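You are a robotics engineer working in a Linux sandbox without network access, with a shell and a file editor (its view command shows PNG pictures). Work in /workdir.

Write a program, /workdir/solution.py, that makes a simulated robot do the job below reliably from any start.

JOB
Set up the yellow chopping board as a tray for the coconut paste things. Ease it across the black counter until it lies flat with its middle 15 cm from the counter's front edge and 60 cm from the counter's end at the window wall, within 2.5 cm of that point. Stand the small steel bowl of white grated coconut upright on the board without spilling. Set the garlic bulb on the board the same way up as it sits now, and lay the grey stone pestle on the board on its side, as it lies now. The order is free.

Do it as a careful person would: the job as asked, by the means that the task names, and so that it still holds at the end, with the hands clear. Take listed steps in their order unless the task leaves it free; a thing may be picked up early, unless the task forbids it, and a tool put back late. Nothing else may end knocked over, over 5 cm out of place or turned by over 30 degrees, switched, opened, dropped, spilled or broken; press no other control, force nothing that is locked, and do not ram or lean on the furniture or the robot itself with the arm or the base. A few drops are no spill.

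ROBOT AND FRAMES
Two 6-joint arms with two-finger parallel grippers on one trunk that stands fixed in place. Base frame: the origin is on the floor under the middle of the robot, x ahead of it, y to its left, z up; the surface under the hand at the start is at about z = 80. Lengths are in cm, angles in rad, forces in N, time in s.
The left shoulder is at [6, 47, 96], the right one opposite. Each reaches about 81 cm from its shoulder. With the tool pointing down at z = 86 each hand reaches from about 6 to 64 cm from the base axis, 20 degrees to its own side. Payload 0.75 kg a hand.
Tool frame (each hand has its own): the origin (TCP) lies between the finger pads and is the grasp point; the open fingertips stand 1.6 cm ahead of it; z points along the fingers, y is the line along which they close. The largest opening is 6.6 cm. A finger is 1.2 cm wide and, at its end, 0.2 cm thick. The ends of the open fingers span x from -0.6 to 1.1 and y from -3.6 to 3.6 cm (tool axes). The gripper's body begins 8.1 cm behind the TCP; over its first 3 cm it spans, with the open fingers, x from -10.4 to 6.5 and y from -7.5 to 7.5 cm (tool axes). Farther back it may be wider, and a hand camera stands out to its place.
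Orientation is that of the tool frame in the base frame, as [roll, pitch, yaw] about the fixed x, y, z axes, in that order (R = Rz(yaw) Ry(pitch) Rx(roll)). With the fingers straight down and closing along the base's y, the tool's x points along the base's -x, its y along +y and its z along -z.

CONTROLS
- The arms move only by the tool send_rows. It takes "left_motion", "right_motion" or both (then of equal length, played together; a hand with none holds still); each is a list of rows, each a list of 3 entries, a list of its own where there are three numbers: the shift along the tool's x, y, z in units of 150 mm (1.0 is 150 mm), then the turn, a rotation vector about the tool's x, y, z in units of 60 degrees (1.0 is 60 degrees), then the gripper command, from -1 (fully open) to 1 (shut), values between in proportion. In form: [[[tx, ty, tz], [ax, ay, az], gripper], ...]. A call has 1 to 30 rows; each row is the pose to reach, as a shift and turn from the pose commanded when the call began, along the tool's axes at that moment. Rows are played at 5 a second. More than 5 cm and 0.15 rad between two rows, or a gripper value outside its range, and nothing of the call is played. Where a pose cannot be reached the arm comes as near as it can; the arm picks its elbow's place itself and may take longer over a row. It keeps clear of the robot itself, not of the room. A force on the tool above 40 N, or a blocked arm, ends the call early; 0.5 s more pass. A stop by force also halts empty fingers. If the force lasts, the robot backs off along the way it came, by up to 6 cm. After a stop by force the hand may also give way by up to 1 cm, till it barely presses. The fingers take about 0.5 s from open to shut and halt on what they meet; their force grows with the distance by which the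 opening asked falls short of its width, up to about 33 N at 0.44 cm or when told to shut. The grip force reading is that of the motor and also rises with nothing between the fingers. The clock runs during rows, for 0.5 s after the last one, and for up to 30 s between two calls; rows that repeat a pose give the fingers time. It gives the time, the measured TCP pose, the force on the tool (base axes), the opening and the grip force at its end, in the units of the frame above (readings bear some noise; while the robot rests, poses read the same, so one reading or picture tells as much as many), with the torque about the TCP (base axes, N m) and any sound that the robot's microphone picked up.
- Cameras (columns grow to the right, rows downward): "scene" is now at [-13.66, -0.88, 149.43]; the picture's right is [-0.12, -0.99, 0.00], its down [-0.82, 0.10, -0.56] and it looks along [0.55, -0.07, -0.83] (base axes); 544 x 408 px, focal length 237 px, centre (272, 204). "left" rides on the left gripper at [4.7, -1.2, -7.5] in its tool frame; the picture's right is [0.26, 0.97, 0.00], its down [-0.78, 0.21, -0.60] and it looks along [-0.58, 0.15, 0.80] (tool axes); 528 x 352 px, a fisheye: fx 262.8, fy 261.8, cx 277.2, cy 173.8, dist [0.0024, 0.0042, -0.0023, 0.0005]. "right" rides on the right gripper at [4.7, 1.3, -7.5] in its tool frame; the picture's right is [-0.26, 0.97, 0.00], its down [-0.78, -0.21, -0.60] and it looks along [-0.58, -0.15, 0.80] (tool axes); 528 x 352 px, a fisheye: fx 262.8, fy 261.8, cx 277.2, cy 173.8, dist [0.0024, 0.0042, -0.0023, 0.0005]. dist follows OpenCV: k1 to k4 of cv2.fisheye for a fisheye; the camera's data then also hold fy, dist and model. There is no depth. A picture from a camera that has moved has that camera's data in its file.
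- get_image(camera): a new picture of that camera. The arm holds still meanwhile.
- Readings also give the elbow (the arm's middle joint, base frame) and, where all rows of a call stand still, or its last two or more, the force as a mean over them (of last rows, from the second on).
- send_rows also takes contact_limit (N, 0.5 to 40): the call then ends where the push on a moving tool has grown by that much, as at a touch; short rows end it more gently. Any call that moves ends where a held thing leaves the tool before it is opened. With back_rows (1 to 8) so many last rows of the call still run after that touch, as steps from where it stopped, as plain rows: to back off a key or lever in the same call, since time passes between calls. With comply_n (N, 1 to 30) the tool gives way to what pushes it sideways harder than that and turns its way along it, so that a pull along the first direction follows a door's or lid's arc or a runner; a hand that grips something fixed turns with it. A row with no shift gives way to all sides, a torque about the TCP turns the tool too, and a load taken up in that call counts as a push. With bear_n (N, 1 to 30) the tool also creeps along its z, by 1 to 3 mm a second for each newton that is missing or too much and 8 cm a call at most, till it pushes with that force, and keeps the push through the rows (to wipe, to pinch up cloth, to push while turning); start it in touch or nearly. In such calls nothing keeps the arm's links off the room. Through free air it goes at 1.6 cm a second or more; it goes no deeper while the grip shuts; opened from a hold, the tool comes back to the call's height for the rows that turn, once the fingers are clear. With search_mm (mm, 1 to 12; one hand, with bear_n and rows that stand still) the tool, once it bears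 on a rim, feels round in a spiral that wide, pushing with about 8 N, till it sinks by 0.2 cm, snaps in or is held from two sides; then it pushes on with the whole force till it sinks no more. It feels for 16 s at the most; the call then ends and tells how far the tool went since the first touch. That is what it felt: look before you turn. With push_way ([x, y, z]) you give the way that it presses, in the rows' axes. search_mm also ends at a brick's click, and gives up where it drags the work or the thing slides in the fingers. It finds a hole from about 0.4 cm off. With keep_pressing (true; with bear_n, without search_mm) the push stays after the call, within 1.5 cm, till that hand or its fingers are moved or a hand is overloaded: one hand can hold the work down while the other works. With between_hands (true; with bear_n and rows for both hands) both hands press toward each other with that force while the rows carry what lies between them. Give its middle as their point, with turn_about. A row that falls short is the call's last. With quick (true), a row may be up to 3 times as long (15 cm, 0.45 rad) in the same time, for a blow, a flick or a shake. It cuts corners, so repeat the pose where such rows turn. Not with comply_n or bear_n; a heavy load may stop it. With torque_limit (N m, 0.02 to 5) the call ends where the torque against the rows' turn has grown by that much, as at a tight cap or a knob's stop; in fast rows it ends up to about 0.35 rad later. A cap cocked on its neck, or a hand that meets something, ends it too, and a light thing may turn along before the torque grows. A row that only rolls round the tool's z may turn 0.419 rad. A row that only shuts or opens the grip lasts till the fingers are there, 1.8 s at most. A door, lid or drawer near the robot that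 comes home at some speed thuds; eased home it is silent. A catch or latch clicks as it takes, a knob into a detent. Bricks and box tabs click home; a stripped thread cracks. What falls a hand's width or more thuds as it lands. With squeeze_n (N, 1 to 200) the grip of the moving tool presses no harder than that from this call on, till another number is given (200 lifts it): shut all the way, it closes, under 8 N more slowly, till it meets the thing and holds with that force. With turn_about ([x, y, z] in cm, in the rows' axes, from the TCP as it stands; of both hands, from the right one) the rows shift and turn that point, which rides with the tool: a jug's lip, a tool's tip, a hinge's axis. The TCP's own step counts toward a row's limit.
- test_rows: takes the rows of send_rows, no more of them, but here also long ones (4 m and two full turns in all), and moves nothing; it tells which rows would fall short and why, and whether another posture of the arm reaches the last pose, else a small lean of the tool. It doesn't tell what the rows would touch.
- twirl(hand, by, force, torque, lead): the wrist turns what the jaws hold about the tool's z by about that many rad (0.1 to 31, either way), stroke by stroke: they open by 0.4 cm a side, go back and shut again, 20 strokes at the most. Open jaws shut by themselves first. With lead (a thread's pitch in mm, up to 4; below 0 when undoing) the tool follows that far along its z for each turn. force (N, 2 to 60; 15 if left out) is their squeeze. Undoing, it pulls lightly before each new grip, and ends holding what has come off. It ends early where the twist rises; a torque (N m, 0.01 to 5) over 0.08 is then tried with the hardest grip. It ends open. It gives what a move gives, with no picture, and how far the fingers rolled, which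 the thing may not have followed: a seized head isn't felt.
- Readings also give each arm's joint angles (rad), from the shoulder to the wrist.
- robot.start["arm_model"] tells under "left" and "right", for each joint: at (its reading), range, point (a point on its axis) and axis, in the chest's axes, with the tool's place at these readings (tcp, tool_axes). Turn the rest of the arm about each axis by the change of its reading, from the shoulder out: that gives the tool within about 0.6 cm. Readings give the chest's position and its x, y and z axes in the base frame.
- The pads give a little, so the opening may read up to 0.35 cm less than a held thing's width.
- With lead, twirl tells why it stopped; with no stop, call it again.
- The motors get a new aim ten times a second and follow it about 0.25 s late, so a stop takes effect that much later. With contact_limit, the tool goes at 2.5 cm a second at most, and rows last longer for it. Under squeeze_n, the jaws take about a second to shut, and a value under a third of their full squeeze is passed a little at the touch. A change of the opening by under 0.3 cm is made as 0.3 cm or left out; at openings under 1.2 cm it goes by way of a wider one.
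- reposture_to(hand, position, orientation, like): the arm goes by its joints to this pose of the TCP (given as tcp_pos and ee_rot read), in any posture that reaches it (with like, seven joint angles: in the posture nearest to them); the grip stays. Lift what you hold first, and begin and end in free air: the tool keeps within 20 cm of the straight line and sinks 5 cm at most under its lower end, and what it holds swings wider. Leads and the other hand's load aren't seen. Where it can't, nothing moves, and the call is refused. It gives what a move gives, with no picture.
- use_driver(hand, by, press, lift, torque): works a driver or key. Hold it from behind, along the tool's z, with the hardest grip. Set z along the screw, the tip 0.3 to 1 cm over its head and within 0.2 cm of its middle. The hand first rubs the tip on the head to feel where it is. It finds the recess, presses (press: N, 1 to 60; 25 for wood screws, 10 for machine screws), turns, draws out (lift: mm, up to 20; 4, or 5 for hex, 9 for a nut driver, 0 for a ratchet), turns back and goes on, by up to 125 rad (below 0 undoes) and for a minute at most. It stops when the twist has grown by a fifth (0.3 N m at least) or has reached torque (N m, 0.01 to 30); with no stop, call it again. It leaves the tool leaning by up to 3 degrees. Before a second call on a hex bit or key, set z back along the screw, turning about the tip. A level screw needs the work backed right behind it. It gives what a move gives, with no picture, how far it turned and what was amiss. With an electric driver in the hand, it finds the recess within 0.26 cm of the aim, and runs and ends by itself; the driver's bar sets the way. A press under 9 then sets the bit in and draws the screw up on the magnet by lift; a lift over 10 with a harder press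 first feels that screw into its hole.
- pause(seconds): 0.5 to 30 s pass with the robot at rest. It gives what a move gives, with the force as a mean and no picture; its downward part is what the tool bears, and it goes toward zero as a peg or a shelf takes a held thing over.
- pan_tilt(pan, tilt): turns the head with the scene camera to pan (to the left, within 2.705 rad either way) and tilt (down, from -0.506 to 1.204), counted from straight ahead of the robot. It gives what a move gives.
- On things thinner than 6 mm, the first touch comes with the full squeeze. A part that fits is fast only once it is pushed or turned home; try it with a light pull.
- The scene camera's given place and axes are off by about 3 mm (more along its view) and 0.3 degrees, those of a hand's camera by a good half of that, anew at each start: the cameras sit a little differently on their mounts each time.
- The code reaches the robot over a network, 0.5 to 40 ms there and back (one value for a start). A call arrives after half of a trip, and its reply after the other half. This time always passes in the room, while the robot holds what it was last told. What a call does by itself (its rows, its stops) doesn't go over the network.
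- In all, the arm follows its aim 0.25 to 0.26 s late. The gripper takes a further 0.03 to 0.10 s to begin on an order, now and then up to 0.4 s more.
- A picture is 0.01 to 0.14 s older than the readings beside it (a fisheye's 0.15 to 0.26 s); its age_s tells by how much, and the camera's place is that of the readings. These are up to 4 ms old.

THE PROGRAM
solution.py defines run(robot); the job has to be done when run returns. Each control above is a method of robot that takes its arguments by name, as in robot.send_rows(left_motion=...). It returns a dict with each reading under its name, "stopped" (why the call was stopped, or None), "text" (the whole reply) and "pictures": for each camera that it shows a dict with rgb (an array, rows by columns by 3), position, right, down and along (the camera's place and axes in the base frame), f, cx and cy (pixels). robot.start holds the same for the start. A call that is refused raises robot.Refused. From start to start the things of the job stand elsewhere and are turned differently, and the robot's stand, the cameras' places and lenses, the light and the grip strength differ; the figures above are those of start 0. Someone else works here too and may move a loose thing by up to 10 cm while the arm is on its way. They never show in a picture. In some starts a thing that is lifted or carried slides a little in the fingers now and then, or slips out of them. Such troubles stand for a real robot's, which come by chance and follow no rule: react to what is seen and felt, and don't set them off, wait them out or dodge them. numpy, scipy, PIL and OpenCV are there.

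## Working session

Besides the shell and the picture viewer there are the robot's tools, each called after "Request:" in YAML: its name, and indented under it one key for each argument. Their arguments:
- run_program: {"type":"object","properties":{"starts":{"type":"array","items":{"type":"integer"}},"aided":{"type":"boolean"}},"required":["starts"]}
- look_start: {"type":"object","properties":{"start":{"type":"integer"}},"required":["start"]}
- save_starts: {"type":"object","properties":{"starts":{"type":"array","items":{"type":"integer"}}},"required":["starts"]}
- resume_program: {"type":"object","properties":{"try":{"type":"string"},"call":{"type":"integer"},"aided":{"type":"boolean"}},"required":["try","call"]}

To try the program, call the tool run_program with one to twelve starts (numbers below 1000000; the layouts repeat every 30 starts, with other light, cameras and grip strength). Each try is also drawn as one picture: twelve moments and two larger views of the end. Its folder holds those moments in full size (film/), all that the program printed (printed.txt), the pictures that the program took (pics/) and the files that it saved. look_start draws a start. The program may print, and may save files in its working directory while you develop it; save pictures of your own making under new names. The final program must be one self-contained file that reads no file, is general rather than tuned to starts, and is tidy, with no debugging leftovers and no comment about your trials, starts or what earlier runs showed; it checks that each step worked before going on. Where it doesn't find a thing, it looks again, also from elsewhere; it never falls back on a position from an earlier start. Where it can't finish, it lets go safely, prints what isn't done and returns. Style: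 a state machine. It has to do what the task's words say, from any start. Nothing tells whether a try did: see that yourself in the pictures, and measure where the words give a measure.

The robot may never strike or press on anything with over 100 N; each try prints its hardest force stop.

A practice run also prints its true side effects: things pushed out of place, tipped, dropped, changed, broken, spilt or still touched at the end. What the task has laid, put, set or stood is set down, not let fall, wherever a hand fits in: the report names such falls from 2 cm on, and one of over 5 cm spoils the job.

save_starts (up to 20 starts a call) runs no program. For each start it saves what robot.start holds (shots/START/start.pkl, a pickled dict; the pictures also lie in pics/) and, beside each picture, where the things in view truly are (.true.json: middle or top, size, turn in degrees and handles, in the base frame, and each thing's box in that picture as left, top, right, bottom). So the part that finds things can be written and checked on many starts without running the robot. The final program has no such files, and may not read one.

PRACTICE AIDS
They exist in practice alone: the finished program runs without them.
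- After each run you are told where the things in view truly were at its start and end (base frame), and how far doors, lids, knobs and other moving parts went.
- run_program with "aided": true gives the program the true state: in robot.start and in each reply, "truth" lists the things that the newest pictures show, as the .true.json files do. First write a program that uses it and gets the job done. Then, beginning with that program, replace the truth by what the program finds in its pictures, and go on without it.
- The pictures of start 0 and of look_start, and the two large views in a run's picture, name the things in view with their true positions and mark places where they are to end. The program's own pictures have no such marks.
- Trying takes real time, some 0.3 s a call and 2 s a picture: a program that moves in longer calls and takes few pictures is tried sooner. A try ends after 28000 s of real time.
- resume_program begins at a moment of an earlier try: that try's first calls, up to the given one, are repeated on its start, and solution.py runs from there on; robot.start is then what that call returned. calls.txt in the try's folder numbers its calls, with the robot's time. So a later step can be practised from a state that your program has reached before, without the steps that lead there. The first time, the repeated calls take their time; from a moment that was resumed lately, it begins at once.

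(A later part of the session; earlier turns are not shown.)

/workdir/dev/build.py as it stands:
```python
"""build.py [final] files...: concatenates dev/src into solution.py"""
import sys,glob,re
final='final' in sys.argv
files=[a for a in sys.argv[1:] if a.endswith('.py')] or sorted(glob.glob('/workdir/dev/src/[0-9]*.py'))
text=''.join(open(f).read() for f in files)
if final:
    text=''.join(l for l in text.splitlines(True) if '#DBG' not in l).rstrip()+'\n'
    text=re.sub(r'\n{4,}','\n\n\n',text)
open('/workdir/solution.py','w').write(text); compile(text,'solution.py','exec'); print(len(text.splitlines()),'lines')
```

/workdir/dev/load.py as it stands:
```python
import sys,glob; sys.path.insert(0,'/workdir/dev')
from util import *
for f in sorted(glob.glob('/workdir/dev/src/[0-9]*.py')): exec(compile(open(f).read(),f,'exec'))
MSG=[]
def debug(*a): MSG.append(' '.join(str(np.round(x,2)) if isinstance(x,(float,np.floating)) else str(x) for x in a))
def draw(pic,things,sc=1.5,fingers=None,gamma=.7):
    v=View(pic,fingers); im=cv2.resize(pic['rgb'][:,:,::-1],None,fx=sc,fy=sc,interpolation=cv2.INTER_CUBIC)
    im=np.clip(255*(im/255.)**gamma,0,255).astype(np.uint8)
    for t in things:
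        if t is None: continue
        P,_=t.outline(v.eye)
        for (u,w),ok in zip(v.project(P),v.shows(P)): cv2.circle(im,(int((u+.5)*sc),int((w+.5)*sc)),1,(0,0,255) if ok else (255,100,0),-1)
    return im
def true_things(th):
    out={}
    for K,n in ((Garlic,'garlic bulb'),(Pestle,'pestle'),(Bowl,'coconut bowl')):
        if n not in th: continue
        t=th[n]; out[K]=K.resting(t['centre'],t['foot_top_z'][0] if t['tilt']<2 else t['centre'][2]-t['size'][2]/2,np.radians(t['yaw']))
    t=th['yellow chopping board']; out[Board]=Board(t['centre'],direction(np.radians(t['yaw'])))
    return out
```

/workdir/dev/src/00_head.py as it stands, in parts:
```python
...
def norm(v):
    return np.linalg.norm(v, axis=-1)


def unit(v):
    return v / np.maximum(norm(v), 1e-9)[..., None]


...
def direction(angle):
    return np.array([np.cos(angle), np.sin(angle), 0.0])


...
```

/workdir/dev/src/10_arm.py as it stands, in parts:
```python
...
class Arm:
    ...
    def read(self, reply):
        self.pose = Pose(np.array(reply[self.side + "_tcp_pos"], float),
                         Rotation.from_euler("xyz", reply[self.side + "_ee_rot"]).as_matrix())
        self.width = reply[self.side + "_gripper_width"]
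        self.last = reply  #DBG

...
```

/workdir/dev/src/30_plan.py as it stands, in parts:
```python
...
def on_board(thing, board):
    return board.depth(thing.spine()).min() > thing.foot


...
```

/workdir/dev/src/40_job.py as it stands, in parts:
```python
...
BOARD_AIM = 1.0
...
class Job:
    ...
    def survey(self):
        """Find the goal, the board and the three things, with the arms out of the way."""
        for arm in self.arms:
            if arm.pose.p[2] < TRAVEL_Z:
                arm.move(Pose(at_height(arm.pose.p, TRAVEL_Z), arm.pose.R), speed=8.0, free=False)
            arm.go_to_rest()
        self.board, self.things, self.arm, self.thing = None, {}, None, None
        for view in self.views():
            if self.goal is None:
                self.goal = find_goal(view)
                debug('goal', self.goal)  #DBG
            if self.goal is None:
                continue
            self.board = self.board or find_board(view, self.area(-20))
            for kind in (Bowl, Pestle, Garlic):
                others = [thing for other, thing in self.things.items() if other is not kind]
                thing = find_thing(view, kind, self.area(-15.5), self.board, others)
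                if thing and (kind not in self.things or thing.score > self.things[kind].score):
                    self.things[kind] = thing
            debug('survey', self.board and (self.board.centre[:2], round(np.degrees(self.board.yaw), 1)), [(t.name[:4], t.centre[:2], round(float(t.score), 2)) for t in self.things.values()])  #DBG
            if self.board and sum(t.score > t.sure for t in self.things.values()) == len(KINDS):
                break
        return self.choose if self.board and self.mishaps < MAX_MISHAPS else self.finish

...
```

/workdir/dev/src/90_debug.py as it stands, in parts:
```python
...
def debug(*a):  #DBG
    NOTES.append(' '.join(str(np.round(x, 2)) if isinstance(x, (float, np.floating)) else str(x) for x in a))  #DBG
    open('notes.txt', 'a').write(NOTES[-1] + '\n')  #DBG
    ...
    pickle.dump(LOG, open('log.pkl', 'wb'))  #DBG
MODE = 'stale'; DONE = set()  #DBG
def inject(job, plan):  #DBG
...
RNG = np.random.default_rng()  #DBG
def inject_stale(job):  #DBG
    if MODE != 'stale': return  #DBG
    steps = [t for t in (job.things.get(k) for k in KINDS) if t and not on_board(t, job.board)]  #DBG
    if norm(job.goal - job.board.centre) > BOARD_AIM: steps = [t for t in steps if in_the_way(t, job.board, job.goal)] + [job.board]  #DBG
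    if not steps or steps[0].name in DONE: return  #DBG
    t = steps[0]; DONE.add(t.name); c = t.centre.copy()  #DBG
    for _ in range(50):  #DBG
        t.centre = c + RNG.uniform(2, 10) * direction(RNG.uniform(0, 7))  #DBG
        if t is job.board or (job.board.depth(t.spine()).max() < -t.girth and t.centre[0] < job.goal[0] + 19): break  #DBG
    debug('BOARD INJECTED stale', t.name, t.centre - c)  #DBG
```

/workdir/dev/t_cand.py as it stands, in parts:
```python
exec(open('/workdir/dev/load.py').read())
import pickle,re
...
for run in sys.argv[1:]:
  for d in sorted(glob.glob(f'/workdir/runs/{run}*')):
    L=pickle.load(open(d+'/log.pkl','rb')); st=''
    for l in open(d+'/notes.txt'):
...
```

```bash
cd /workdir/dev; grep -h -E "^gripped" ../runs/01[0-4]*/notes.txt | awk '{print $2}' | sort -n | tr '\n' ' '; echo; grep -l "left the tool" ../runs/*/notes.txt ../runs/*/printed.txt 2>/dev/null
```

```text
0.2 0.21 0.22 0.22 0.22 0.22 0.22 0.22 0.22 0.23 0.23 0.23 0.23 0.24 0.24 0.24 0.24 0.26 0.27 0.27 0.28 0.28 0.29 0.3 0.33 0.34 0.34 0.35 0.35 0.35 0.35 0.36 0.36 0.37 0.37 0.37 2.58 2.85 2.86 2.88 2.89 2.92 2.92 2.92 2.92 2.93 2.93 2.95 2.95 2.96 2.96 2.98 2.99 2.99 2.99 2.99 3.02 3.03 3.03 3.04 3.05 3.05 3.06 3.07 3.07 3.07 3.08 3.08 3.09 3.09 3.1 3.12 3.14 3.15 3.17 4.07 4.19 4.2 4.2 4.2 4.21 4.22 4.22 4.25 4.25 4.25 4.28 4.28 4.29 4.29 4.29 4.3 4.32 4.32 4.32 4.32 4.33 4.33 4.35 4.35 4.38 4.38 4.38 4.39 4.39 4.4 4.45 4.45 4.48 4.54 4.54 
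../runs/010_start10/notes.txt
../runs/010_start2/notes.txt
../runs/014_start75/notes.txt
../runs/010_start10/printed.txt
../runs/010_start2/printed.txt
../runs/014_start75/printed.txt
```

```bash
cd /workdir/dev; python - <<'E'
s=open('src/90_debug.py').read()
s=s.replace("MODE = 'stale'","MODE = 'again'")
s=s.replace('''def inject_stale(job):  #DBG
''','''TRUE_GOAL = []  #DBG
def inject_blind(job, view, thing):  #DBG
    if MODE == 'again' and 'blind' not in DONE and view.fingers is None: return None  #DBG
    return thing  #DBG
def inject_stale(job):  #DBG
    DONE.add('blind')  #DBG
    if MODE == 'again' and len(job.things) == 3 and all(on_board(t, job.board) for t in job.things.values()) and norm(job.goal - job.board.centre) < BOARD_AIM:  #DBG
        if not TRUE_GOAL: TRUE_GOAL.append(job.goal.copy()); job.goal = job.goal + 7 * direction(RNG.uniform(0.8, 3.3)); debug('BOARD INJECTED goal', job.goal - TRUE_GOAL[0])  #DBG
        else: job.goal = TRUE_GOAL[0]  #DBG
''')
open('src/90_debug.py','w').write(s)
s=open('src/40_job.py').read()
s=s.replace('''                if thing and (kind not in self.things or''','''                thing = inject_blind(self, view, thing)  #DBG
                if thing and (kind not in self.things or''')
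open('src/40_job.py','w').write(s)
E
python build.py
```

```text
1171 lines
```

Request:
run_program:
  starts: [67,68,78]
  aided: true

```text
start 67: the program ran to its end; ended at 263 s after 169 calls; force stops 0; side effects: none; picture: runs/015_start67/film.png
truly, at the start (base frame, cm): yellow chopping board middle [33.8, 3.3, 80.4], turned 0.0 degrees; counter front strip top [38.0, 40.0, 80.0], turned -90.0 degrees; coconut bowl middle [43.6, -31.0, 82.1], turned -103.0 degrees; garlic bulb middle [55.4, 10.4, 82.1], turned 115.0 degrees; pestle middle [35.5, 38.3, 81.9], turned -116.0 degrees; right burner knob middle [65.7, 20.6, 86.8], turned to 0.0 degrees (shut 0.0, open 180.0); serving spoon middle [54.2, 30.0, 81.1], turned 86.0 degrees; trivet middle [35.2, -49.0, 80.9], turned -90.0 degrees; green plastic basin middle [70.7, -7.5, 85.6], turned -90.0 degrees
truly, at the end (base frame, cm): yellow chopping board middle [40.6, -5.0, 80.4], turned -7.0 degrees; counter front strip top [38.0, 40.0, 80.0], turned -90.0 degrees; coconut bowl middle [38.5, -11.0, 83.0], turned -63.0 degrees; garlic bulb middle [46.5, -6.4, 83.0], turned 105.0 degrees; pestle middle [41.8, 4.2, 82.8], turned 174.0 degrees; trivet middle [35.2, -49.0, 80.9], turned -90.0 degrees; blender plug middle [55.0, -63.8, 96.0], turned -180.0 degrees; serving spoon middle [54.2, 30.0, 81.1], turned 86.0 degrees; blender speed dial middle [65.7, -46.0, 88.5], turned to 0.0 degrees (shut 0.0, open 120.0); left burner knob middle [65.7, 55.0, 86.8], turned to 0.0 degrees (shut 0.0, open 180.0); blender cord middle [64.6, -58.7, 82.4]; grocery cupboard drawer middle [54.3, -40.0, 67.8], slid to 0.0 (shut 0.0, open 59.5); small steel bowl middle [72.1, 43.4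, 93.3], turned -90.0 degrees; wooden spatula middle [72.4, 53.9, 99.5], turned 39.0 degrees; blender jug middle [75.0, -48.5, 105.3], turned -90.0 degrees
truly, parts that move: right burner knob turns from 0 (shut) to 180 (open) degrees: 0 at the start, 0 to 0 on the way, 0 at the end; left burner knob turns from 0 (shut) to 180 (open) degrees: 0 at the start, 0 to 0 on the way, 0 at the end; blender speed dial turns from 0 (shut) to 120 (open) degrees: 0 at the start, 0 to 0 on the way, 0 at the end; grocery cupboard drawer slides from 0 (shut) to 595 (open) mm: 0 at the start, 0 to 0 on the way, 0 at the end; right vessel cupboard door turns from 0 (shut) to 108 (open) degrees: 0 at the start, 0 to 0 on the way, 0 at the end
carry: something has been moved
The tray is set.

start 68: the program ran to its end; ended at 342 s after 220 calls; force stops 0; side effects: none; picture: runs/015_start68/film.png
truly, at the start (base frame, cm): yellow chopping board middle [32.7, 2.7, 80.4], turned 0.0 degrees; counter front strip top [38.0, 40.0, 80.0], turned -90.0 degrees; coconut bowl middle [33.3, -30.5, 82.1], turned 83.0 degrees; garlic bulb middle [54.9, 11.2, 82.1], turned 163.0 degrees; pestle middle [37.9, 34.7, 81.9], turned 44.0 degrees; right burner knob middle [65.7, 20.6, 86.8], turned to 0.0 degrees (shut 0.0, open 180.0); serving spoon middle [55.2, 30.0, 81.1], turned 86.0 degrees; green plastic basin middle [71.7, -7.5, 85.6], turned -90.0 degrees; trivet middle [36.2, -49.0, 80.9], turned -90.0 degrees; potato middle [73.9, -4.5, 82.5], turned -70.0 degrees
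truly, at the end (base frame, cm): yellow chopping board middle [40.7, -5.1, 80.4], turned 4.0 degrees; counter front strip top [38.0, 40.0, 80.0], turned -90.0 degrees; coconut bowl middle [39.5, -13.0, 83.0], turned 110.0 degrees; garlic bulb middle [47.9, -5.4, 83.0], turned 164.0 degrees; pestle middle [40.0, 7.1, 82.8], turned -1.0 degrees; trivet middle [36.2, -49.0, 80.9], turned -90.0 degrees; blender plug middle [55.0, -63.8, 96.0], turned 180.0 degrees; serving spoon middle [55.2, 30.0, 81.1], turned 86.0 degrees; blender speed dial middle [65.7, -46.0, 88.5], turned to 0.0 degrees (shut 0.0, open 120.0); left burner knob middle [65.7, 55.0, 86.8], turned to 0.0 degrees (shut 0.0, open 180.0); blender cord middle [64.6, -58.7, 82.4]; grocery cupboard drawer middle [54.3, -40.0, 67.8], slid to 0.0 (shut 0.0, open 59.5); small steel bowl middle [72.1, 43.4, 93.3], turned -90.0 degrees; wooden spatula middle [72.4, 53.9, 99.5], turned 39.0 degrees; blender jug middle [75.0, -48.5, 105.3], turned -90.0 degrees
truly, parts that move: right burner knob turns from 0 (shut) to 180 (open) degrees: 0 at the start, 0 to 0 on the way, 0 at the end; left burner knob turns from 0 (shut) to 180 (open) degrees: 0 at the start, 0 to 0 on the way, 0 at the end; blender speed dial turns from 0 (shut) to 120 (open) degrees: 0 at the start, 0 to 0 on the way, 0 at the end; grocery cupboard drawer slides from 0 (shut) to 595 (open) mm: 0 at the start, 0 to 0 on the way, 0 at the end
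slide_board: the board does not follow the fingers
slide_board: the board does not follow the fingers
slide_board: the board does not follow the fingers
The tray is set.

start 78: the program ran to its end; ended at 229 s after 147 calls; force stops 0; side effects: none; picture: runs/015_start78/film.png
truly, at the start (base frame, cm): yellow chopping board middle [39.8, 2.9, 80.4], turned 0.0 degrees; counter front strip top [43.0, 40.0, 80.0], turned -90.0 degrees; coconut bowl middle [58.8, -29.9, 82.1], turned 115.0 degrees; garlic bulb middle [57.2, -5.4, 82.1], turned -9.0 degrees; pestle middle [46.1, 30.5, 81.9], turned 113.0 degrees; trivet middle [38.8, -49.0, 80.9], turned -90.0 degrees; serving spoon middle [57.8, 30.0, 81.1], turned 86.0 degrees; right burner knob middle [70.7, 20.6, 86.8], turned to 0.0 degrees (shut 0.0, open 180.0); green plastic basin middle [74.3, -7.5, 85.6], turned -90.0 degrees
truly, at the end (base frame, cm): yellow chopping board middle [44.5, -5.1, 80.4], turned -3.0 degrees; counter front strip top [43.0, 40.0, 80.0], turned -90.0 degrees; coconut bowl middle [42.0, -12.1, 83.0], turned 140.0 degrees; garlic bulb middle [49.5, -3.5, 83.0], turned -15.0 degrees; pestle middle [45.5, 3.6, 82.8], turned 175.0 degrees; trivet middle [38.8, -49.0, 80.9], turned -90.0 degrees; blender plug middle [60.0, -63.8, 96.0], turned -180.0 degrees; serving spoon middle [57.8, 30.0, 81.1], turned 86.0 degrees; blender speed dial middle [70.7, -46.0, 88.5], turned to 0.0 degrees (shut 0.0, open 120.0); left burner knob middle [70.7, 55.0, 86.8], turned to 0.0 degrees (shut 0.0, open 180.0); blender cord middle [69.6, -58.7, 82.4]; grocery cupboard drawer middle [59.3, -40.0, 67.8], slid to 0.0 (shut 0.0, open 59.5)
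truly, parts that move: right burner knob turns from 0 (shut) to 180 (open) degrees: 0 at the start, 0 to 0 on the way, 0 at the end; left burner knob turns from 0 (shut) to 180 (open) degrees: 0 at the start, 0 to 0 on the way, 0 at the end; grocery cupboard drawer slides from 0 (shut) to 595 (open) mm: 0 at the start, 0 to 0 on the way, 0 at the end; blender speed dial turns from 0 (shut) to 120 (open) degrees: 0 at the start, 0 to 0 on the way, 0 at the end
The tray is set.
```

```bash
cd /workdir/dev; python summ.py 015; for s in 67 68 78; do echo == $s; grep -E "^(survey|goal)" ../runs/015_start$s/notes.txt | head -6| cut -c1-250; done; grep -A80 "INJECTED goal" ../runs/015_start68/notes.txt | grep -E "^(PIC|move|board|lower|TROUBLE|STATE t)" | cut -c1-170 | head -48
```

```text
015_start67 GSCSPSS Fmax32 minm g0.90 b0.80 p0.71 | board [0.6 0. ] y-7 g[6. -0.7]t0/5 b[-1.4 -6.2]t0/10 p[0.1 9.3]t0/2
     BOARD thing moved garlic bulb [45.6   0.16 82.4 ] [46.36 -5.24 82.4 ] 1.8
     TROUBLE carry something has been moved
     BOARD INJECTED goal [3.07 6.29 0.  ]
015_start68 GSCPSSSSSS Fmax34 minm g0.99 b0.63 p0.79 | board [0.7 -0.1] y4 g[7.2 -0.8]t0/2 b[-1.7 -7.8]t0/3 p[0.2 12.2]t0/3
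     BOARD INJECTED goal [-0.42  6.99  0.  ]
     TROUBLE slide_board the board does not follow the fingers
     TROUBLE slide_board the board does not follow the fingers
     TROUBLE slide_board the board does not follow the fingers
015_start78 GSCPSS Fmax28 minm g0.86 b0.80 p0.84 | board [-0.5 -0.1] y-3 g[4.9 1.9]t0/1 b[-2.1 -7.1]t0/1 p[0.5 8.7]t0/7
     BOARD INJECTED goal [-6.97 -0.63  0.  ]
== 67
goal [40.24 -4.55 80.9 ]
survey (array([33.91,  3.88]), np.float64(0.2)) []
survey (array([33.91,  3.88]), np.float64(0.2)) []
survey (array([33.91,  3.88]), np.float64(0.2)) []
survey (array([33.91,  3.88]), np.float64(0.2)) [('pest', array([35.65, 39.89]), 1.27), ('garl', array([54.26, 12.5 ]), 1.97)]
survey (array([33.91,  3.88]), np.float64(0.2)) [('pest', array([35.65, 39.89]), 1.27), ('garl', array([54.26, 12.5 ]), 1.97), ('coco', array([ 42.31, -32.12]), 1.65)]
== 68
goal [39.94 -4.95 80.9 ]
survey (array([32.51,  2.94]), np.float64(0.5)) []
survey (array([32.51,  2.94]), np.float64(0.5)) []
survey (array([32.51,  2.94]), np.float64(0.5)) []
survey (array([32.51,  2.94]), np.float64(0.5)) [('pest', array([37.96, 33.48]), 1.6), ('garl', array([55.3 ,  9.51]), 1.87)]
survey (array([32.51,  2.94]), np.float64(0.5)) [('pest', array([37.96, 33.48]), 1.6), ('garl', array([55.3 ,  9.51]), 1.87), ('coco', array([ 32.19, -30.6 ]), 1.4)]
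== 78
goal [44.14 -4.01 80.9 ]
survey (array([39.28,  3.32]), np.float64(-0.1)) []
survey (array([39.28,  3.32]), np.float64(-0.1)) []
survey (array([39.28,  3.32]), np.float64(-0.1)) []
survey (array([39.28,  3.32]), np.float64(-0.1)) [('pest', array([44.77, 29.03]), 1.72)]
survey (array([39.28,  3.32]), np.float64(-0.1)) [('pest', array([44.77, 29.03]), 1.72), ('coco', array([ 56.97, -28.2 ]), 1.99), ('garl', array([56.66, -3.65]), 1.67)]
STATE touch_board
move left [39.79 -2.93 88.29] err [-0.02  0.16 -0.12] bias [ 1.31 -1.88  6.36] w 0.0 F [3.2, -3.1, 6.7] 169.4
PIC 41 scene scene yell[39.9, -4.8, 80.4]y0t0 garl[46.6, -5.0, 83.0]y160t0 pest[39.6, 4.9, 82.8]y1t0 coco[37.7, -11.6, 83.0]y106t0
board (array([39.84, -4.49, 80.9 ]), np.float64(0.4197428297959758), np.float64(0.6838570913076473))
move left [39.79 -2.93 83.99] err [-0.07 -0.05 -0.1 ] bias [ 0.7  -0.16  5.05] w 0.0 F [4.4, -4.8, 5.2] 171.7
move left [39.79 -2.93 82.24] err [ 0.08 -0.33  0.9 ] bias [ 0.7  -0.16  5.05] w 0.0 F [-1.0, 2.3, 12.2] 173.6
lower 0.55 lag 0.9
move left [39.87 -3.26 83.14] err [ 0.02 -0.03  0.  ] bias [ 0.7  -0.16  5.05] w 0.0 F [3.3, -2.5, 13.2] 175.0
move left [39.53  4.13 83.14] err [-0.5  -0.27  0.04] bias [ 0.7  -0.16  5.05] w 0.0 F [8.2, -15.9, 7.6] 178.5
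PIC 42 scene scene yell[39.6, -2.6, 80.4]y0t0 garl[46.4, -3.0, 82.9]y160t0 pest[39.4, 7.7, 82.8]y0t3 coco[37.5, -9.6, 83.0]y105t0
board (array([39.62,  3.28, 80.9 ]), np.float64(-0.001294238535369371), np.float64(0.326477131978457))
move left [39.43  2.89 83.14] err [ 0.03  0.25 -0.04] bias [ 0.7  -0.16  5.05] w 0.0 F [-13.5, 20.4, 23.3] 180.1
PIC 43 scene scene yell[40.0, -3.2, 80.4]y0t0 garl[46.7, -3.5, 83.0]y160t0 pest[39.8, 7.3, 82.8]y0t0 coco[37.8, -10.1, 83.0]y105t0
board (array([39.92,  3.63, 80.9 ]), np.float64(0.07141303794224656), np.float64(0.3088808892382128))
move left [39.04  1.29 83.14] err [0.59 0.65 0.  ] bias [ 0.7  -0.16  5.05] w 0.0 F [-8.7, 22.0, 21.5] 181.9
PIC 44 scene scene yell[40.1, -4.0, 80.4]y0t0 garl[46.9, -4.3, 83.0]y160t0 pest[39.9, 6.4, 82.8]y0t0 coco[38.0, -11.0, 83.0]y105t0
board None
TROUBLE slide_board the board does not follow the fingers
move left [37.57  4.77 88.04] err [-0.02  0.02  0.07] bias [ 0.7  -0.16  5.05] w 0.0 F [9.8, -12.7, -5.5] 185.5
move left [37.55  4.79 94.  ] err [ 0.05 -0.04  0.13] bias [ 0.7  -0.16  5.05] w 0.0 F [-0.7, 1.0, -9.3] 187.2
move left [ 31.98  47.   101.97] err [ 0.05 -0.05  0.01] bias [ 1.29 -0.89  5.46] w 0.0 F [-11.0, -0.7, -8.3] 191.2
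PIC 45 scene scene yell[40.1, -4.0, 80.4]y0t0 garl[46.9, -4.3, 83.0]y160t0 pest[39.9, 6.4, 82.8]y0t0 coco[38.0, -11.0, 83.0]y105t0
STATE touch_board
move left [40.09 -3.65 88.29] err [-0.1  -0.07 -0.05] bias [-0.93  1.77 -3.49] w 0.0 F [3.0, -2.5, 5.3] 198.4
PIC 46 scene scene yell[40.1, -4.0, 80.4]y0t0 garl[46.9, -4.3, 83.0]y160t0 pest[39.9, 6.4, 82.8]y0t0 coco[38.0, -11.0, 83.0]y105t0
board (array([40.16, -3.73, 80.9 ]), np.float64(0.01971521865846944), np.float64(0.6983361096922904))
move left [40.09 -3.65 83.99] err [-0.25  0.07 -0.12] bias [-0.93 -0.02  1.52] w 0.0 F [1.7, -4.1, 5.3] 200.6
move left [40.09 -3.65 82.24] err [-0.02 -0.13  0.89] bias [-0.93 -0.02  1.52] w 0.0 F [-7.6, 10.2, 12.8] 202.6
lower 0.55 lag 0.89
move left [40.07 -3.78 83.13] err [ 0.04 -0.04 -0.01] bias [-0.93 -0.02  1.52] w 0.0 F [2.0, -4.7, 14.3] 203.9
move left [39.41  2.83 83.12] err [-0.46 -0.32  0.01] bias [-0.93 -0.02  1.52] w 0.0 F [8.2, -17.0, 7.8] 207.2
PIC 47 scene scene yell[39.7, -1.7, 80.4]y-1t0 garl[46.6, -2.1, 83.0]y160t0 pest[39.6, 8.7, 82.8]y0t0 coco[37.6, -8.8, 83.0]y105t0
board (array([39.72,  3.24, 80.9 ]), np.float64(-0.11681074328646876), np.float64(0.3315216865720681))
move left [39.21  1.62 83.12] err [ 0.03  0.43 -0.01] bias [-0.93 -0.02  1.52] w 0.0 F [-14.2, 20.9, 21.9] 208.8
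PIC 48 scene scene yell[40.0, -1.9, 80.4]y0t0 garl[46.8, -2.3, 83.0]y160t0 pest[39.7, 8.5, 82.8]y0t0 coco[37.9, -9.1, 83.0]y106t0
board (array([39.91,  3.  , 80.9 ]), np.float64(0.28897261193262785), np.float64(0.3166433022809072))
move left [38.83  0.66 83.12] err [0.53 0.77 0.02] bias [-0.93 -0.02  1.52] w 0.0 F [-10.3, 21.9, 22.0] 210.4
PIC 49 scene scene yell[40.1, -2.2, 80.4]y0t0 garl[46.9, -2.6, 83.0]y160t0 pest[39.8, 8.2, 82.8]y0t0 coco[38.0, -9.4, 83.0]y106t0
board (array([40.01,  3.1 , 80.9 ]), np.float64(0.11623700503323912), np.float64(0.3169404851199936))
move left [38.34 -0.41 83.12] err [0.92 0.94 0.  ] bias [-0.93 -0.02  1.52] w 0.0 F [-7.1, 22.1, 22.1] 212.2
PIC 50 scene scene yell[40.0, -2.8, 80.4]y0t0 garl[46.9, -3.2, 83.0]y160t0 pest[39.8, 7.6, 82.8]y0t0 coco[38.0, -10.0, 83.0]y106t0
board None
TROUBLE slide_board the board does not follow the fingers
move left [37.22  3.31 88.06] err [-0.04  0.07 -0.09] bias [-0.93 -0.02  1.52] w 0.0 F [9.2, -13.0, -5.6] 215.6
move left [37.18  3.38 94.  ] err [-0.01 -0.02  0.04] bias [-0.93 -0.02  1.52] w 0.0 F [-0.7, 0.5, -9.5] 217.3
move left [ 31.98  47.   101.97] err [-0.12 -0.08  0.04] bias [-0.07 -4.39  4.39] w 0.0 F [-10.0, -1.3, -7.0] 221.2
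PIC 51 scene scene yell[40.0, -2.8, 80.4]y0t0 garl[46.9, -3.2, 83.0]y160t0 pest[39.8, 7.6, 82.8]y0t0 coco[38.0, -10.0, 83.0]y106t0
STATE touch_board
```

```bash
cd /workdir/dev; grep -E "^(PIC|move|board|lower|TROUBLE|STATE|BOARD|inspect|survey|plan)" ../runs/015_start67/notes.txt | awk '/plan coconut/{p=1} p' | cut -c1-190 | head -120
```

```text
plan coconut bowl ('right', np.float64(0.28795545986602267), array([-2.02, -8.  ,  4.2 ]), 82.10000000000001)
STATE approach
move right [ 37.99 -32.88  90.64] err [-0.2   0.06  0.02] bias [ 2.86 -4.13  4.64] w 3.59 F [1.4, 1.1, 6.3] 94.1
PIC 19 right coconut bowl yell[39.9, -5.0, 80.4]y0t0 garl[45.8, -5.7, 83.0]y112t0 pest[35.5, 38.3, 81.9]y-116t0 coco[43.6, -31.0, 82.1]y-103t0
inspect coconut bowl [ 43.18 -31.67  84.16] d [-0.49 -1.3  -0.04] ax [0.03 0.01 1.  ] m 0.9 local [-1.13  4.42  7.2 ]
move right [ 37.91 -34.    87.43] err [ 0.03 -0.05 -0.11] bias [ 2.84 -2.13  5.11] w 3.59 F [2.3, 1.1, 6.4] 96.3
PIC 20 right coconut bowl yell[39.9, -5.0, 80.4]y0t0 garl[45.8, -5.7, 83.0]y112t0 pest[35.5, 38.3, 81.9]y-116t0 coco[43.6, -31.0, 82.1]y-103t0
inspect coconut bowl [ 43.43 -31.7   84.26] d [ 0.26 -0.03  0.1 ] ax [0.03 0.01 1.  ] m 0.97 local [-0.03  5.49  3.86]
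move right [ 38.65 -33.81  83.77] err [ 0.16 -0.15 -0.05] bias [-0.28  0.45  2.68] w 3.59 F [2.4, 1.3, 7.2] 98.8
PIC 21 right coconut bowl yell[39.9, -5.0, 80.4]y0t0 garl[45.8, -5.7, 83.0]y112t0 pest[35.5, 38.3, 81.9]y-116t0 coco[43.6, -31.0, 82.1]y-103t0
inspect coconut bowl [ 43.59 -31.49  84.29] d [0.42 0.19 0.13] ax [0.05 0.01 1.  ] m 0.87 local [0.35 5.4  0.18]
move right [ 38.81 -33.6   83.8 ] err [0.11 0.03 0.06] bias [-0.55  0.45  0.07] w 3.59 F [-7.6, -3.7, 2.6] 100.2
STATE take
PIC 22 right coconut bowl yell[39.9, -5.0, 80.4]y0t0 garl[45.8, -5.7, 83.0]y112t0 pest[35.5, 38.3, 81.9]y-116t0 coco[43.5, -30.2, 82.3]y-95t2
inspect coconut bowl [ 43.41 -30.71  84.48] d [-0.18  0.77  0.19] ax [0.01 0.03 1.  ] m 0.93 local [0.72 5.13 0.17]
move right [ 39.04 -33.44  86.01] err [0.02 0.02 0.01] bias [-0.55  0.45  0.07] w 0.34 F [-0.2, -0.2, -11.7] 104.8
STATE carry
PIC 23 right coconut bowl yell[39.9, -5.0, 80.4]y0t0 garl[45.8, -5.7, 83.0]y112t0 pest[35.5, 38.3, 81.9]y-116t0 coco[43.5, -30.2, 84.4]y-94t3
inspect coconut bowl [ 43.47 -30.76  86.46] d [ 0.05 -0.08  0.12] ax [-0.02  0.01  1.  ] m 0.95 local [0.63 5.12 0.33]
PIC 24 scene scene yell[39.9, -5.0, 80.4]y0t0 garl[45.8, -5.7, 83.0]y112t0 pest[35.5, 38.3, 81.9]y-116t0 coco[43.5, -30.2, 84.4]y-94t3
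board (array([40.06, -4.42, 80.9 ]), np.float64(-0.13708606927737468), np.float64(0.9908862810638494))
move right [ 35.15 -16.66  85.99] err [0.25 0.03 0.44] bias [-4.24 -4.6  -3.67] w 0.27 F [-9.2, -11.6, 1.0] 110.8
PIC 25 right coconut bowl yell[39.1, 0.6, 80.4]y-2t0 garl[44.9, -0.3, 83.0]y110t0 pest[35.5, 38.3, 81.9]y-116t0 coco[38.4, -11.3, 83.6]y-67t10
inspect coconut bowl [ 38.21 -12.08  86.33] d [-0.11  0.31 -0.46] ax [-0.06  0.08  1.  ] m 0.88 local [1.01 5.17 0.93]
PIC 26 scene scene yell[39.1, 0.6, 80.4]y-2t0 garl[44.9, -0.3, 83.0]y110t0 pest[35.5, 38.3, 81.9]y-116t0 coco[38.4, -11.3, 83.6]y-67t10
board (array([39.3,  1.3, 80.9]), np.float64(-1.7334751117491394), np.float64(0.745888793673647))
BOARD thing moved garlic bulb [45.6   0.16 82.4 ] [46.36 -5.24 82.4 ] 1.8
TROUBLE carry something has been moved
STATE recover
STATE carry
PIC 27 right coconut bowl yell[39.1, 0.6, 80.4]y-2t0 garl[44.9, -0.3, 83.0]y110t0 pest[35.5, 38.3, 81.9]y-116t0 coco[38.4, -11.3, 83.6]y-67t10
inspect coconut bowl [ 38.19 -12.04  86.31] d [-0.13  0.35 -0.48] ax [-0.06  0.08  1.  ] m 0.86 local [1.05 5.18 0.95]
PIC 28 scene scene yell[39.1, 0.6, 80.4]y-2t0 garl[44.9, -0.3, 83.0]y110t0 pest[35.5, 38.3, 81.9]y-116t0 coco[38.4, -11.3, 83.6]y-67t10
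board (array([39.3,  1.3, 80.9]), np.float64(-1.767188283662036), np.float64(0.741802958215579))
move right [ 34.56 -11.13  85.94] err [-0.08 -0.13  0.28] bias [ -4.1  -11.92   1.12] w 0.25 F [-8.5, -13.5, 3.7] 114.3
PIC 29 right coconut bowl yell[39.1, 0.6, 80.4]y-2t0 garl[44.9, -0.3, 83.0]y110t0 pest[35.5, 38.3, 81.9]y-116t0 coco[36.7, -5.6, 83.3]y-59t5
inspect coconut bowl [36.69 -6.2  85.79] d [-0.28  0.56 -0.8 ] ax [-0.04 -0.    1.  ] m 0.8 local [1.28 5.23 1.29]
PIC 30 scene scene yell[39.1, 0.6, 80.4]y-2t0 garl[44.9, -0.3, 83.0]y110t0 pest[35.5, 38.3, 81.9]y-116t0 coco[36.7, -5.6, 83.3]y-59t4
board (array([39.28,  1.33, 80.9 ]), np.float64(-1.8077221272529644), np.float64(0.689990227032076))
STATE set_down
move right [ 34.85 -11.7   86.53] err [-0.07  0.21 -0.18] bias [-0.61 -5.15  1.12] w 0.25 F [0.3, 1.3, -9.3] 116.2
move right [ 34.85 -11.7   84.98] err [0.25 0.23 0.87] bias [-0.61 -5.15  1.12] w 0.25 F [0.1, 0.9, 16.1] 118.2
lower 0.55 lag 0.87
PIC 31 right coconut bowl yell[39.1, 0.6, 80.4]y-2t0 garl[44.9, -0.3, 83.0]y110t0 pest[35.5, 38.3, 81.9]y-116t0 coco[37.3, -5.7, 83.5]y-58t9
inspect coconut bowl [37.37 -6.55 85.77] d [0.31 0.08 0.67] ax [-0.06 -0.1   0.99] m 0.82 local [1.14 5.2  1.01]
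move right [ 34.54 -12.32  91.79] err [ 0.09  0.07 -0.15] bias [-0.61 -5.15  1.12] w 3.57 F [-0.2, 0.5, -9.3] 122.5
PIC 32 right coconut bowl yell[39.1, 0.6, 80.4]y-2t0 garl[44.9, -0.3, 83.0]y110t0 pest[35.5, 38.3, 81.9]y-116t0 coco[37.4, -5.4, 83.0]y-58t0
inspect coconut bowl [37.62 -6.42 85.45] d [0.56 0.21 0.35] ax [ 0.02 -0.02  1.  ] m 0.86 local [1.13 5.31 7.2 ]
STATE survey
move right [ 34.63 -12.25  94.  ] err [-0.03 -0.06 -0.2 ] bias [-0.61 -5.15  1.12] w 3.57 F [0.2, 0.6, -9.6] 123.9
move right [ 31.99 -47.02 102.01] err [ 0.08 -0.07  0.07] bias [-4.42 -4.44 -1.14] w 3.57 F [1.3, 0.9, -7.4] 127.3
PIC 33 scene scene yell[39.1, 0.6, 80.4]y-2t0 garl[44.9, -0.3, 83.0]y110t0 pest[35.5, 38.3, 81.9]y-116t0 coco[37.4, -5.4, 83.0]y-58t0
survey (array([39.29,  1.23]), np.float64(-1.9)) [('coco', array([37.12, -4.9 ]), 1.66), ('pest', array([35.85, 39.54]), 1.74), ('garl', array([45.78,  0.25]), 1.52)]
PIC 34 scene scene yell[39.1, 0.6, 80.4]y-2t0 garl[44.9, -0.3, 83.0]y110t0 pest[35.5, 38.3, 81.9]y-116t0 coco[37.4, -5.4, 83.0]y-58t0
survey (array([39.29,  1.23]), np.float64(-1.9)) [('coco', array([37.25, -4.82]), 1.79), ('pest', array([35.85, 39.54]), 1.74), ('garl', array([45.76,  0.27]), 1.56)]
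PIC 35 scene scene yell[39.1, 0.6, 80.4]y-2t0 garl[44.9, -0.3, 83.0]y110t0 pest[35.5, 38.3, 81.9]y-116t0 coco[37.4, -5.4, 83.0]y-58t0
survey (array([39.29,  1.23]), np.float64(-1.9)) [('coco', array([37.06, -4.91]), 1.8), ('pest', array([35.7, 39.4]), 1.79), ('garl', array([45.59,  0.31]), 1.62)]
STATE choose
STATE touch_board
move left [39.29  2.79 88.29] err [-0.05 -0.    0.  ] bias [-0.65 -0.65  0.98] w 0.0 F [1.7, -2.3, 6.8] 137.5
PIC 36 scene scene yell[39.1, 0.6, 80.4]y-2t0 garl[44.9, -0.3, 83.0]y110t0 pest[35.5, 38.3, 81.9]y-116t0 coco[37.4, -5.4, 83.0]y-58t0
board (array([39.28,  1.21, 80.9 ]), np.float64(-1.8097454489369968), np.float64(0.7128085181520716))
move left [39.29  2.79 83.99] err [-0.09  0.01 -0.1 ] bias [-0.65 -0.67  4.51] w 0.0 F [2.4, -3.2, 6.0] 141.1
move left [39.29  2.79 82.24] err [-0.04 -0.08  0.02] bias [-0.65 -0.67  4.51] w 0.0 F [2.1, -4.1, 5.8] 143.1
lower 0.55 lag 0.02
move left [39.29  2.79 81.79] err [-0.05 -0.09  0.25] bias [-0.65 -0.67  4.51] w 0.0 F [2.0, -3.2, 6.8] 144.4
lower 1.0 lag 0.25
move left [39.29  2.79 81.34] err [ 0.02 -0.19  0.7 ] bias [-0.65 -0.67  4.51] w 0.0 F [-2.6, 1.7, 11.0] 145.7
lower 1.45 lag 0.7
STATE slide_board
move left [39.31  2.6  82.04] err [ 0.02 -0.02 -0.01] bias [-0.65 -0.67  4.51] w 0.0 F [-1.1, 2.2, 11.3] 147.1
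move left [40.43 -4.09 82.03] err [ 0.64  0.68 -0.01] bias [-0.65 -0.67  4.51] w 0.0 F [-10.3, 22.7, 20.2] 150.6
PIC 37 scene scene yell[40.6, -5.5, 80.4]y-1t0 garl[46.5, -6.3, 83.0]y111t0 pest[35.5, 38.3, 81.9]y-116t0 coco[39.1, -11.6, 83.0]y-57t0
board (array([40.88, -4.92, 80.9 ]), np.float64(-0.6521063799978056), np.float64(0.5794688465427436))
move left [39.79 -3.71 82.03] err [ 0.63  0.5  -0.04] bias [-0.65 -0.67  4.51] w 0.0 F [12.9, -13.9, 6.2] 152.4
PIC 38 scene scene yell[40.5, -5.5, 80.4]y-1t0 garl[46.4, -6.3, 83.0]y111t0 pest[35.5, 38.3, 81.9]y-116t0 coco[39.0, -11.6, 83.0]y-57t0
board (array([40.76, -4.91, 80.9 ]), np.float64(-0.6076523402820401), np.float64(0.5642291447023475))
move left [39.27 -3.35 82.03] err [ 0.57  0.53 -0.05] bias [-0.65 -0.67  4.51] w 0.0 F [13.9, -14.3, 5.1] 153.9
PIC 39 scene scene yell[40.0, -5.2, 80.4]y0t0 garl[45.9, -5.9, 83.0]y112t0 pest[35.5, 38.3, 81.9]y-116t0 coco[38.6, -11.3, 83.0]y-56t0
board (array([40.26, -4.63, 80.9 ]), np.float64(-0.015513445401459953), np.float64(0.5540328155296671))
move left [39.83 -2.85 84.97] err [ 0.11 -0.17  0.22] bias [-0.65 -0.67  4.51] w 0.0 F [-0.5, 2.1, -9.8] 156.8
STATE survey
move left [39.94 -3.02 94.  ] err [-0.02  0.04  0.22] bias [-0.65 -0.67  4.51] w 0.0 F [-1.3, 0.6, -9.5] 159.0
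move left [ 31.99  46.98 102.01] err [ 0.05 -0.28  0.07] bias [-6.28 -3.94  5.74] w 0.0 F [0.5, -0.9, -8.9] 163.1
PIC 40 scene scene yell[40.0, -5.2, 80.4]y0t0 garl[45.9, -5.9, 83.0]y112t0 pest[35.5, 38.3, 81.9]y-116t0 coco[38.6, -11.3, 83.0]y-56t0
survey (array([40.25, -4.58]), np.float64(0.1)) [('coco', array([ 38.44, -10.86]), 1.7), ('pest', array([35.85, 39.55]), 1.75), ('garl', array([46.69, -5.42]), 1.64)]
STATE choose
plan pestle ('left', np.float64(0.44097800559015143), array([-0.02,  9.  ,  1.65]), 82.10000000000001)
STATE approach
move left [34.93 37.72 89.07] err [-0.04 -0.04 -0.12] bias [0.19 0.48 2.63] w 6.05 F [2.3, -1.3, 6.3] 169.2
PIC 41 left pestle yell[40.0, -5.2, 80.4]y0t0 garl[45.9, -5.9, 83.0]y112t0 pest[35.5, 38.3, 81.9]y-116t0 coco[38.6, -11.3, 83.0]y-56t0
inspect pestle [35.88 39.03 81.65] d [ 0.02 -0.52  0.  ] ax [-0.45 -0.89  0.01] m 0.89 local [-0.56 -0.26  7.46]
move left [35.17 37.63 85.91] err [ 0.07 -0.08 -0.01] bias [ 0.19 -0.26  3.73] w 6.05 F [2.8, -1.6, 6.5] 171.4
PIC 42 left pestle yell[40.0, -5.2, 80.4]y0t0 garl[45.9, -5.9, 83.0]y112t0 pest[35.5, 38.3, 81.9]y-116t0 coco[38.6, -11.3, 83.0]y-56t0
inspect pestle [35.87 38.77 81.7 ] d [-0.01 -0.25  0.05] ax [-0.45 -0.89 -0.  ] m 0.85 local [-0.74  0.02  4.36]
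move left [35.42 37.88 82.2 ] err [ 0.02 -0.13 -0.03] bias [-1.84  0.07  4.1 ] w 6.05 F [1.4, -2.0, 6.1] 173.9
PIC 43 left pestle yell[40.0, -5.2, 80.4]y0t0 garl[45.9, -5.9, 83.0]y112t0 pest[35.5, 38.3, 81.9]y-116t0 coco[38.6, -11.3, 83.0]y-56t0
inspect pestle [35.92 38.42 81.63] d [ 0.04 -0.61 -0.02] ax [-0.45 -0.89  0.  ] m 0.86 local [-0.72 -0.12  0.65]
STATE take
PIC 44 left pestle yell[40.0, -5.2, 80.4]y0t0 garl[45.9, -5.9, 83.0]y112t0 pest[35.6, 38.3, 81.9]y-115t0 coco[38.6, -11.3, 83.0]y-56t0
inspect pestle [35.92 38.21 81.74] d [-0.   -0.21  0.1 ] ax [-0.45 -0.9   0.01] m 0.91 local [-0.54 -0.25  0.46]
move left [35.42 37.79 84.21] err [0.3  0.08 0.25] bias [-1.84  0.07  4.1 ] w 2.9 F [-0.6, 1.2, -13.3] 177.5
STATE carry
PIC 45 left pestle yell[40.0, -5.2, 80.4]y0t0 garl[45.9, -5.9, 83.0]y112t0 pest[35.9, 38.4, 84.3]y-115t1 coco[38.6, -11.3, 83.0]y-56t0
inspect pestle [36.32 38.45 84.08] d [0.1  0.15 0.08] ax [-0.44 -0.9   0.01] m 0.71 local [-0.72 -0.27  0.5 ]
PIC 46 scene scene yell[40.0, -5.2, 80.4]y0t0 garl[45.9, -5.9, 83.0]y112t0 pest[35.9, 38.4, 84.3]y-115t1 coco[38.6, -11.3, 83.0]y-56t0
board (array([40.24, -4.58, 80.9 ]), np.float64(0.15406618485741252), np.float64(0.8495332367616408))
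move left [39.64  4.68 84.21] err [ 0.25 -0.19  0.47] bias [-1.27 -1.58 -3.93] w 2.9 F [-12.6, 18.3, -2.7] 189.0
PIC 47 left pestle yell[40.0, -5.2, 80.4]y0t0 garl[45.9, -5.9, 83.0]y112t0 pest[40.4, 3.9, 84.8]y-179t2 coco[38.6, -11.3, 83.0]y-56t0
inspect pestle [40.71  4.25 84.51] d [0.22 0.03 0.28] ax [-1.   -0.01  0.02] m 1.0 local [-0.79 -0.23  0.3 ]
PIC 48 scene scene yell[40.0, -5.2, 80.4]y0t0 garl[45.9, -5.9, 83.0]y112t0 pest[40.4, 3.8, 84.8]y-179t2 coco[38.6, -11.3, 83.0]y-56t0
board (array([40.26, -4.62, 80.9 ]), np.float64(0.005936721788373273), np.float64(0.547510403153046))
STATE set_down
move left [39.63  4.69 84.  ] err [ 0.06 -0.06  0.07] bias [-0.95  0.07 -8.8 ] w 2.9 F [16.3, -19.8, -6.6] 190.8
move left [39.63  4.69 82.45] err [-0.03 -0.04  0.33] bias [-0.95  0.07 -8.8 ] w 2.88 F [5.2, -6.2, 9.9] 192.9
lower 0.55 lag 0.33
PIC 49 left pestle yell[40.0, -5.2, 80.4]y0t0 garl[45.9, -5.9, 83.0]y112t0 pest[40.1, 4.0, 82.8]y-179t1 coco[38.6, -11.3, 83.0]y-56t0
inspect pestle [40.65  4.18 83.14] d [ 0.41 -0.24  0.59] ax [ 0.97 -0.   -0.23] m 0.99 local [-1.09 -0.47 -0.18]
move left [38.64  4.77 88.66] err [-0.    0.21 -0.01] bias [-0.95  0.07 -8.8 ] w 5.96 F [-0.1, 0.9, -7.6] 198.3
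PIC 50 left pestle yell[40.0, -5.2, 80.4]y0t0 garl[45.9, -5.9, 83.0]y112t0 pest[40.1, 4.0, 82.8]y-179t0 coco[38.6, -11.3, 83.0]y-56t0
```

```bash
cd /workdir/dev; cat > t_slide.py <<'E'
exec(open('/workdir/dev/load.py').read())
import re,pickle
def arr(s): return np.array([float(x) for x in s.replace(',',' ').split()])
for run in sys.argv[1:]:
  for d in sorted(glob.glob(f'/workdir/runs/{run}*')):
    N=open(d+'/notes.txt').read().split('\n'); L=pickle.load(open(d+'/log.pkl','rb'))
    last=None
    for i,l in enumerate(N):
        if l.startswith('PIC'): last=int(l.split()[1])
        if l=='STATE slide_board':
            try:
                m0=re.match(r'move (\w+) \[(.*?)\] err \[(.*?)\]',N[i+1]); m1=re.match(r'move (\w+) \[(.*?)\] err \[(.*?)\].* F \[(.*?)\]',N[i+2])
                p0=arr(m0[2])+arr(m0[3]); p1=arr(m1[2])+arr(m1[3]); k=int(N[i+3].split()[1])
            except Exception as e: continue
            t0,t1=L[last]['truth'],L[k]['truth']; B='yellow chopping board'
            b=np.array(t1[B]['centre'])-t0[B]['centre']
            on=''.join(n[0] for n in ('garlic bulb','coconut bowl','pestle') if t0[n]['centre'][2]>82.5)
            sh=np.array([6,47 if m0[1]=='left' else -47,0]); out=unit((p0-sh)[:2])@unit((p1-p0)[:2])
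            mm=re.findall(r'np.float64\(([-\d.e]+)\)',N[i+4])
            print(d.split('/')[-1],m0[1][0],f"out {out:5.2f} load {on:3s} tool {(p1-p0)[:2].round(1)} slip {(p1-p0-b)[:2].round(1)} dyaw {t1[B]['yaw']-t0[B]['yaw']:.0f} F {arr(m1[4])} match {float(mm[-1]) if mm else 0:.2f}")
E
python t_slide.py 011 012 013 014 015
```

```text
011_start13 r out -0.81 load     tool [  0.3 -11.3] slip [-0.  -0.3] dyaw 1 F [ 8.  15.2  6.8] match 0.67
011_start16 r out -0.74 load     tool [  1.4 -10.8] slip [-0.3 -0.1] dyaw 1 F [ 7.6 16.3  8.8] match 0.68
011_start19 r out -0.67 load     tool [ 2.1 -7.4] slip [ 0.1 -0.3] dyaw 0 F [ 6.5 16.6  7.6] match 0.77
011_start4 r out -0.65 load g   tool [  5.6 -15.7] slip [-0.5 -0.1] dyaw 0 F [ 5.9 12.6  2. ] match 0.68
011_start5 r out  1.00 load g   tool [6.6 7.7] slip [-0.1 -0.1] dyaw 1 F [-18.  -21.   20.6] match 0.78
011_start7 r out -0.47 load     tool [ 5.8 -8.9] slip [-0.2 -0. ] dyaw 0 F [ 6.6 17.   7.2] match 0.72
011_start8 r out -0.34 load g   tool [ 6.8 -7.5] slip [-0.1 -0.1] dyaw 0 F [ 5.5 16.5  8.5] match 0.77
011_start9 r out  0.54 load g   tool [ 7.1 -0.5] slip [ 0.  -0.1] dyaw 1 F [-15.4  -7.1  18.9] match 0.78
012_start30 r out -0.54 load g   tool [ 3.8 -7.6] slip [-0.2 -0. ] dyaw 0 F [ 6.  16.5  8. ] match 0.60
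012_start31 l out  0.91 load     tool [  5.1 -15.5] slip [0.2 0.4] dyaw -1 F [-11.9  22.5  21. ] match 0.57
012_start32 r out  0.16 load g   tool [ 6.9 -3.8] slip [0. 0.] dyaw 14 F [-16.6  -7.1  19.3] match 0.70
012_start33 r out -0.44 load g   tool [  6.8 -10.3] slip [-0.4  0.1] dyaw 0 F [ 8.2 15.5  7.8] match 0.66
012_start36 r out -0.14 load g   tool [ 4.7 -4. ] slip [ 0.3 -0.4] dyaw 0 F [ 2.9 15.9  9. ] match 0.79
012_start41 r out -0.49 load g   tool [ 4.6 -7.5] slip [ 0.1 -0.3] dyaw 1 F [ 4.  14.4  8.8] match 0.70
012_start42 r out -0.70 load     tool [  4.4 -11.5] slip [-0.4  0.1] dyaw 0 F [ 2.  14.1  7.1] match 0.76
012_start44 r out -0.62 load g   tool [ 2.  -6.4] slip [ 0.  -0.3] dyaw -1 F [ 8.3 19.5  8.2] match 0.76
012_start45 r out -0.54 load g   tool [  6.  -10.8] slip [ 0.1 -0.4] dyaw 0 F [ 8.  19.   7.5] match 0.77
012_start48 r out -0.44 load g   tool [ 4.6 -8. ] slip [ 0.1 -0.3] dyaw 0 F [ 4.5 13.4  6.5] match 0.71
013_start60 r out -0.49 load g   tool [ 3.8 -6.8] slip [-0.2 -0.1] dyaw 0 F [ 5.7 16.1  7.4] match 0.72
013_start61 l out  0.92 load     tool [  5.6 -15.4] slip [0.2 0.4] dyaw -1 F [-11.5  22.5  19.8] match 0.58
013_start63 r out -0.46 load g   tool [  6.4 -10.5] slip [-0.5  0.1] dyaw -1 F [ 9.  17.5  8. ] match 0.65
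013_start64 r out -0.64 load g   tool [  5.9 -16.2] slip [-0.4  0.1] dyaw -1 F [ 7.1 12.2  2.2] match 0.72
014_start66 r out -0.08 load     tool [ 4.6 -3.5] slip [ 0.  -0.2] dyaw 4 F [-16.1  -6.8  19.5] match 0.78
014_start71 r out -0.49 load gp  tool [ 4.8 -7.9] slip [ 0.1 -0.4] dyaw 5 F [ 7.3 14.1  6.2] match 0.62
014_start72 r out -0.69 load     tool [  4.5 -11.3] slip [-0.4  0. ] dyaw 0 F [ 4.5 15.1  7.7] match 0.69
014_start74 r out -0.65 load     tool [ 1.9 -6.4] slip [ 0.  -0.5] dyaw 0 F [ 8.  17.7  8.4] match 0.80
014_start75 r out -0.51 load g   tool [ 5.9 -9.8] slip [ 0.1 -0.3] dyaw 0 F [ 4.6 14.6  9.3] match 0.82
015_start67 r out -0.44 load g   tool [ 5.9 -8.4] slip [-0.2 -0.1] dyaw 0 F [ 5.  17.4  7.8] match 0.76
015_start67 l out  0.94 load gc  tool [ 1.7 -6. ] slip [0.2 0.1] dyaw 1 F [-10.3  22.7  20.2] match 0.58
015_start67 l out -0.56 load gcp tool [2.5 6.2] slip [-0.1  1.3] dyaw 0 F [  6.1 -17.4   7.8] match 0.61
015_start67 l out  0.51 load gcp tool [-2.  -5.6] slip [0.4 0.1] dyaw -7 F [-4.7 20.9 19.8] match 0.54
015_start68 r out -0.34 load g   tool [ 7.1 -7.9] slip [-0.1 -0.4] dyaw 0 F [ 4.1 16.   7.5] match 0.75
015_start68 l out -0.89 load gcp tool [-0.9  7.2] slip [-0.6  4.9] dyaw 0 F [  8.2 -15.9   7.6] match 0.33
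015_start68 l out -0.92 load gcp tool [-1.2  6.3] slip [-0.8  4. ] dyaw -1 F [  8.2 -17.    7.8] match 0.33
015_start68 l out -0.92 load gcp tool [-1.1  5.2] slip [-0.9  3.8] dyaw 0 F [  8.8 -17.2   6.8] match 0.32
015_start68 l out -0.94 load gcp tool [-1.3  5. ] slip [-0.8  3.1] dyaw 0 F [  8.7 -16.6   5.4] match 0.66
015_start68 l out -0.95 load gcp tool [-0.6  2.1] slip [-0.5  1.7] dyaw 0 F [ 10.3 -17.    6. ] match 0.56
015_start68 l out  0.91 load gcp tool [ 1.4 -6.6] slip [ 0.  -0.2] dyaw 3 F [-11.2  24.1  21.7] match 0.52
015_start78 r out -0.45 load g   tool [ 4.3 -7.5] slip [ 0.  -0.4] dyaw 0 F [ 5.3 14.2  7.9] match 0.67
015_start78 l out -0.61 load gcp tool [-7.   0.1] slip [-1.5  1.1] dyaw -8 F [ 13.9 -12.9   7.9] match 0.55
015_start78 l out  0.51 load gcp tool [6.  0.2] slip [-0.1 -0. ] dyaw 5 F [-16.7  10.2  19.9] match 0.54
```

```bash
cd /workdir/dev; python - <<'E'
exec(open('/workdir/dev/load.py').read())
import pickle
L=pickle.load(open('/workdir/runs/013_start63/log.pkl','rb'))
idx=[i for i,e in enumerate(L) if e['tag']=='pestle']; print(idx,[L[i]['truth']['pestle']['tilt'] for i in idx])
ims=[np.ascontiguousarray(np.asarray(L[i]['pic']['rgb'])[:,:,::-1]) for i in (idx[1],idx[6])]
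cv2.imwrite('a.png',cv2.resize(np.hstack(ims),None,fx=1.3,fy=1.3))
E
```

```text
[40, 41, 42, 43, 44, 47, 48, 49, 50, 51, 53, 55, 56] [0, 0, 0, 1, 0, 90, 90, 90, 89, 89, 88, 88, 90]
```

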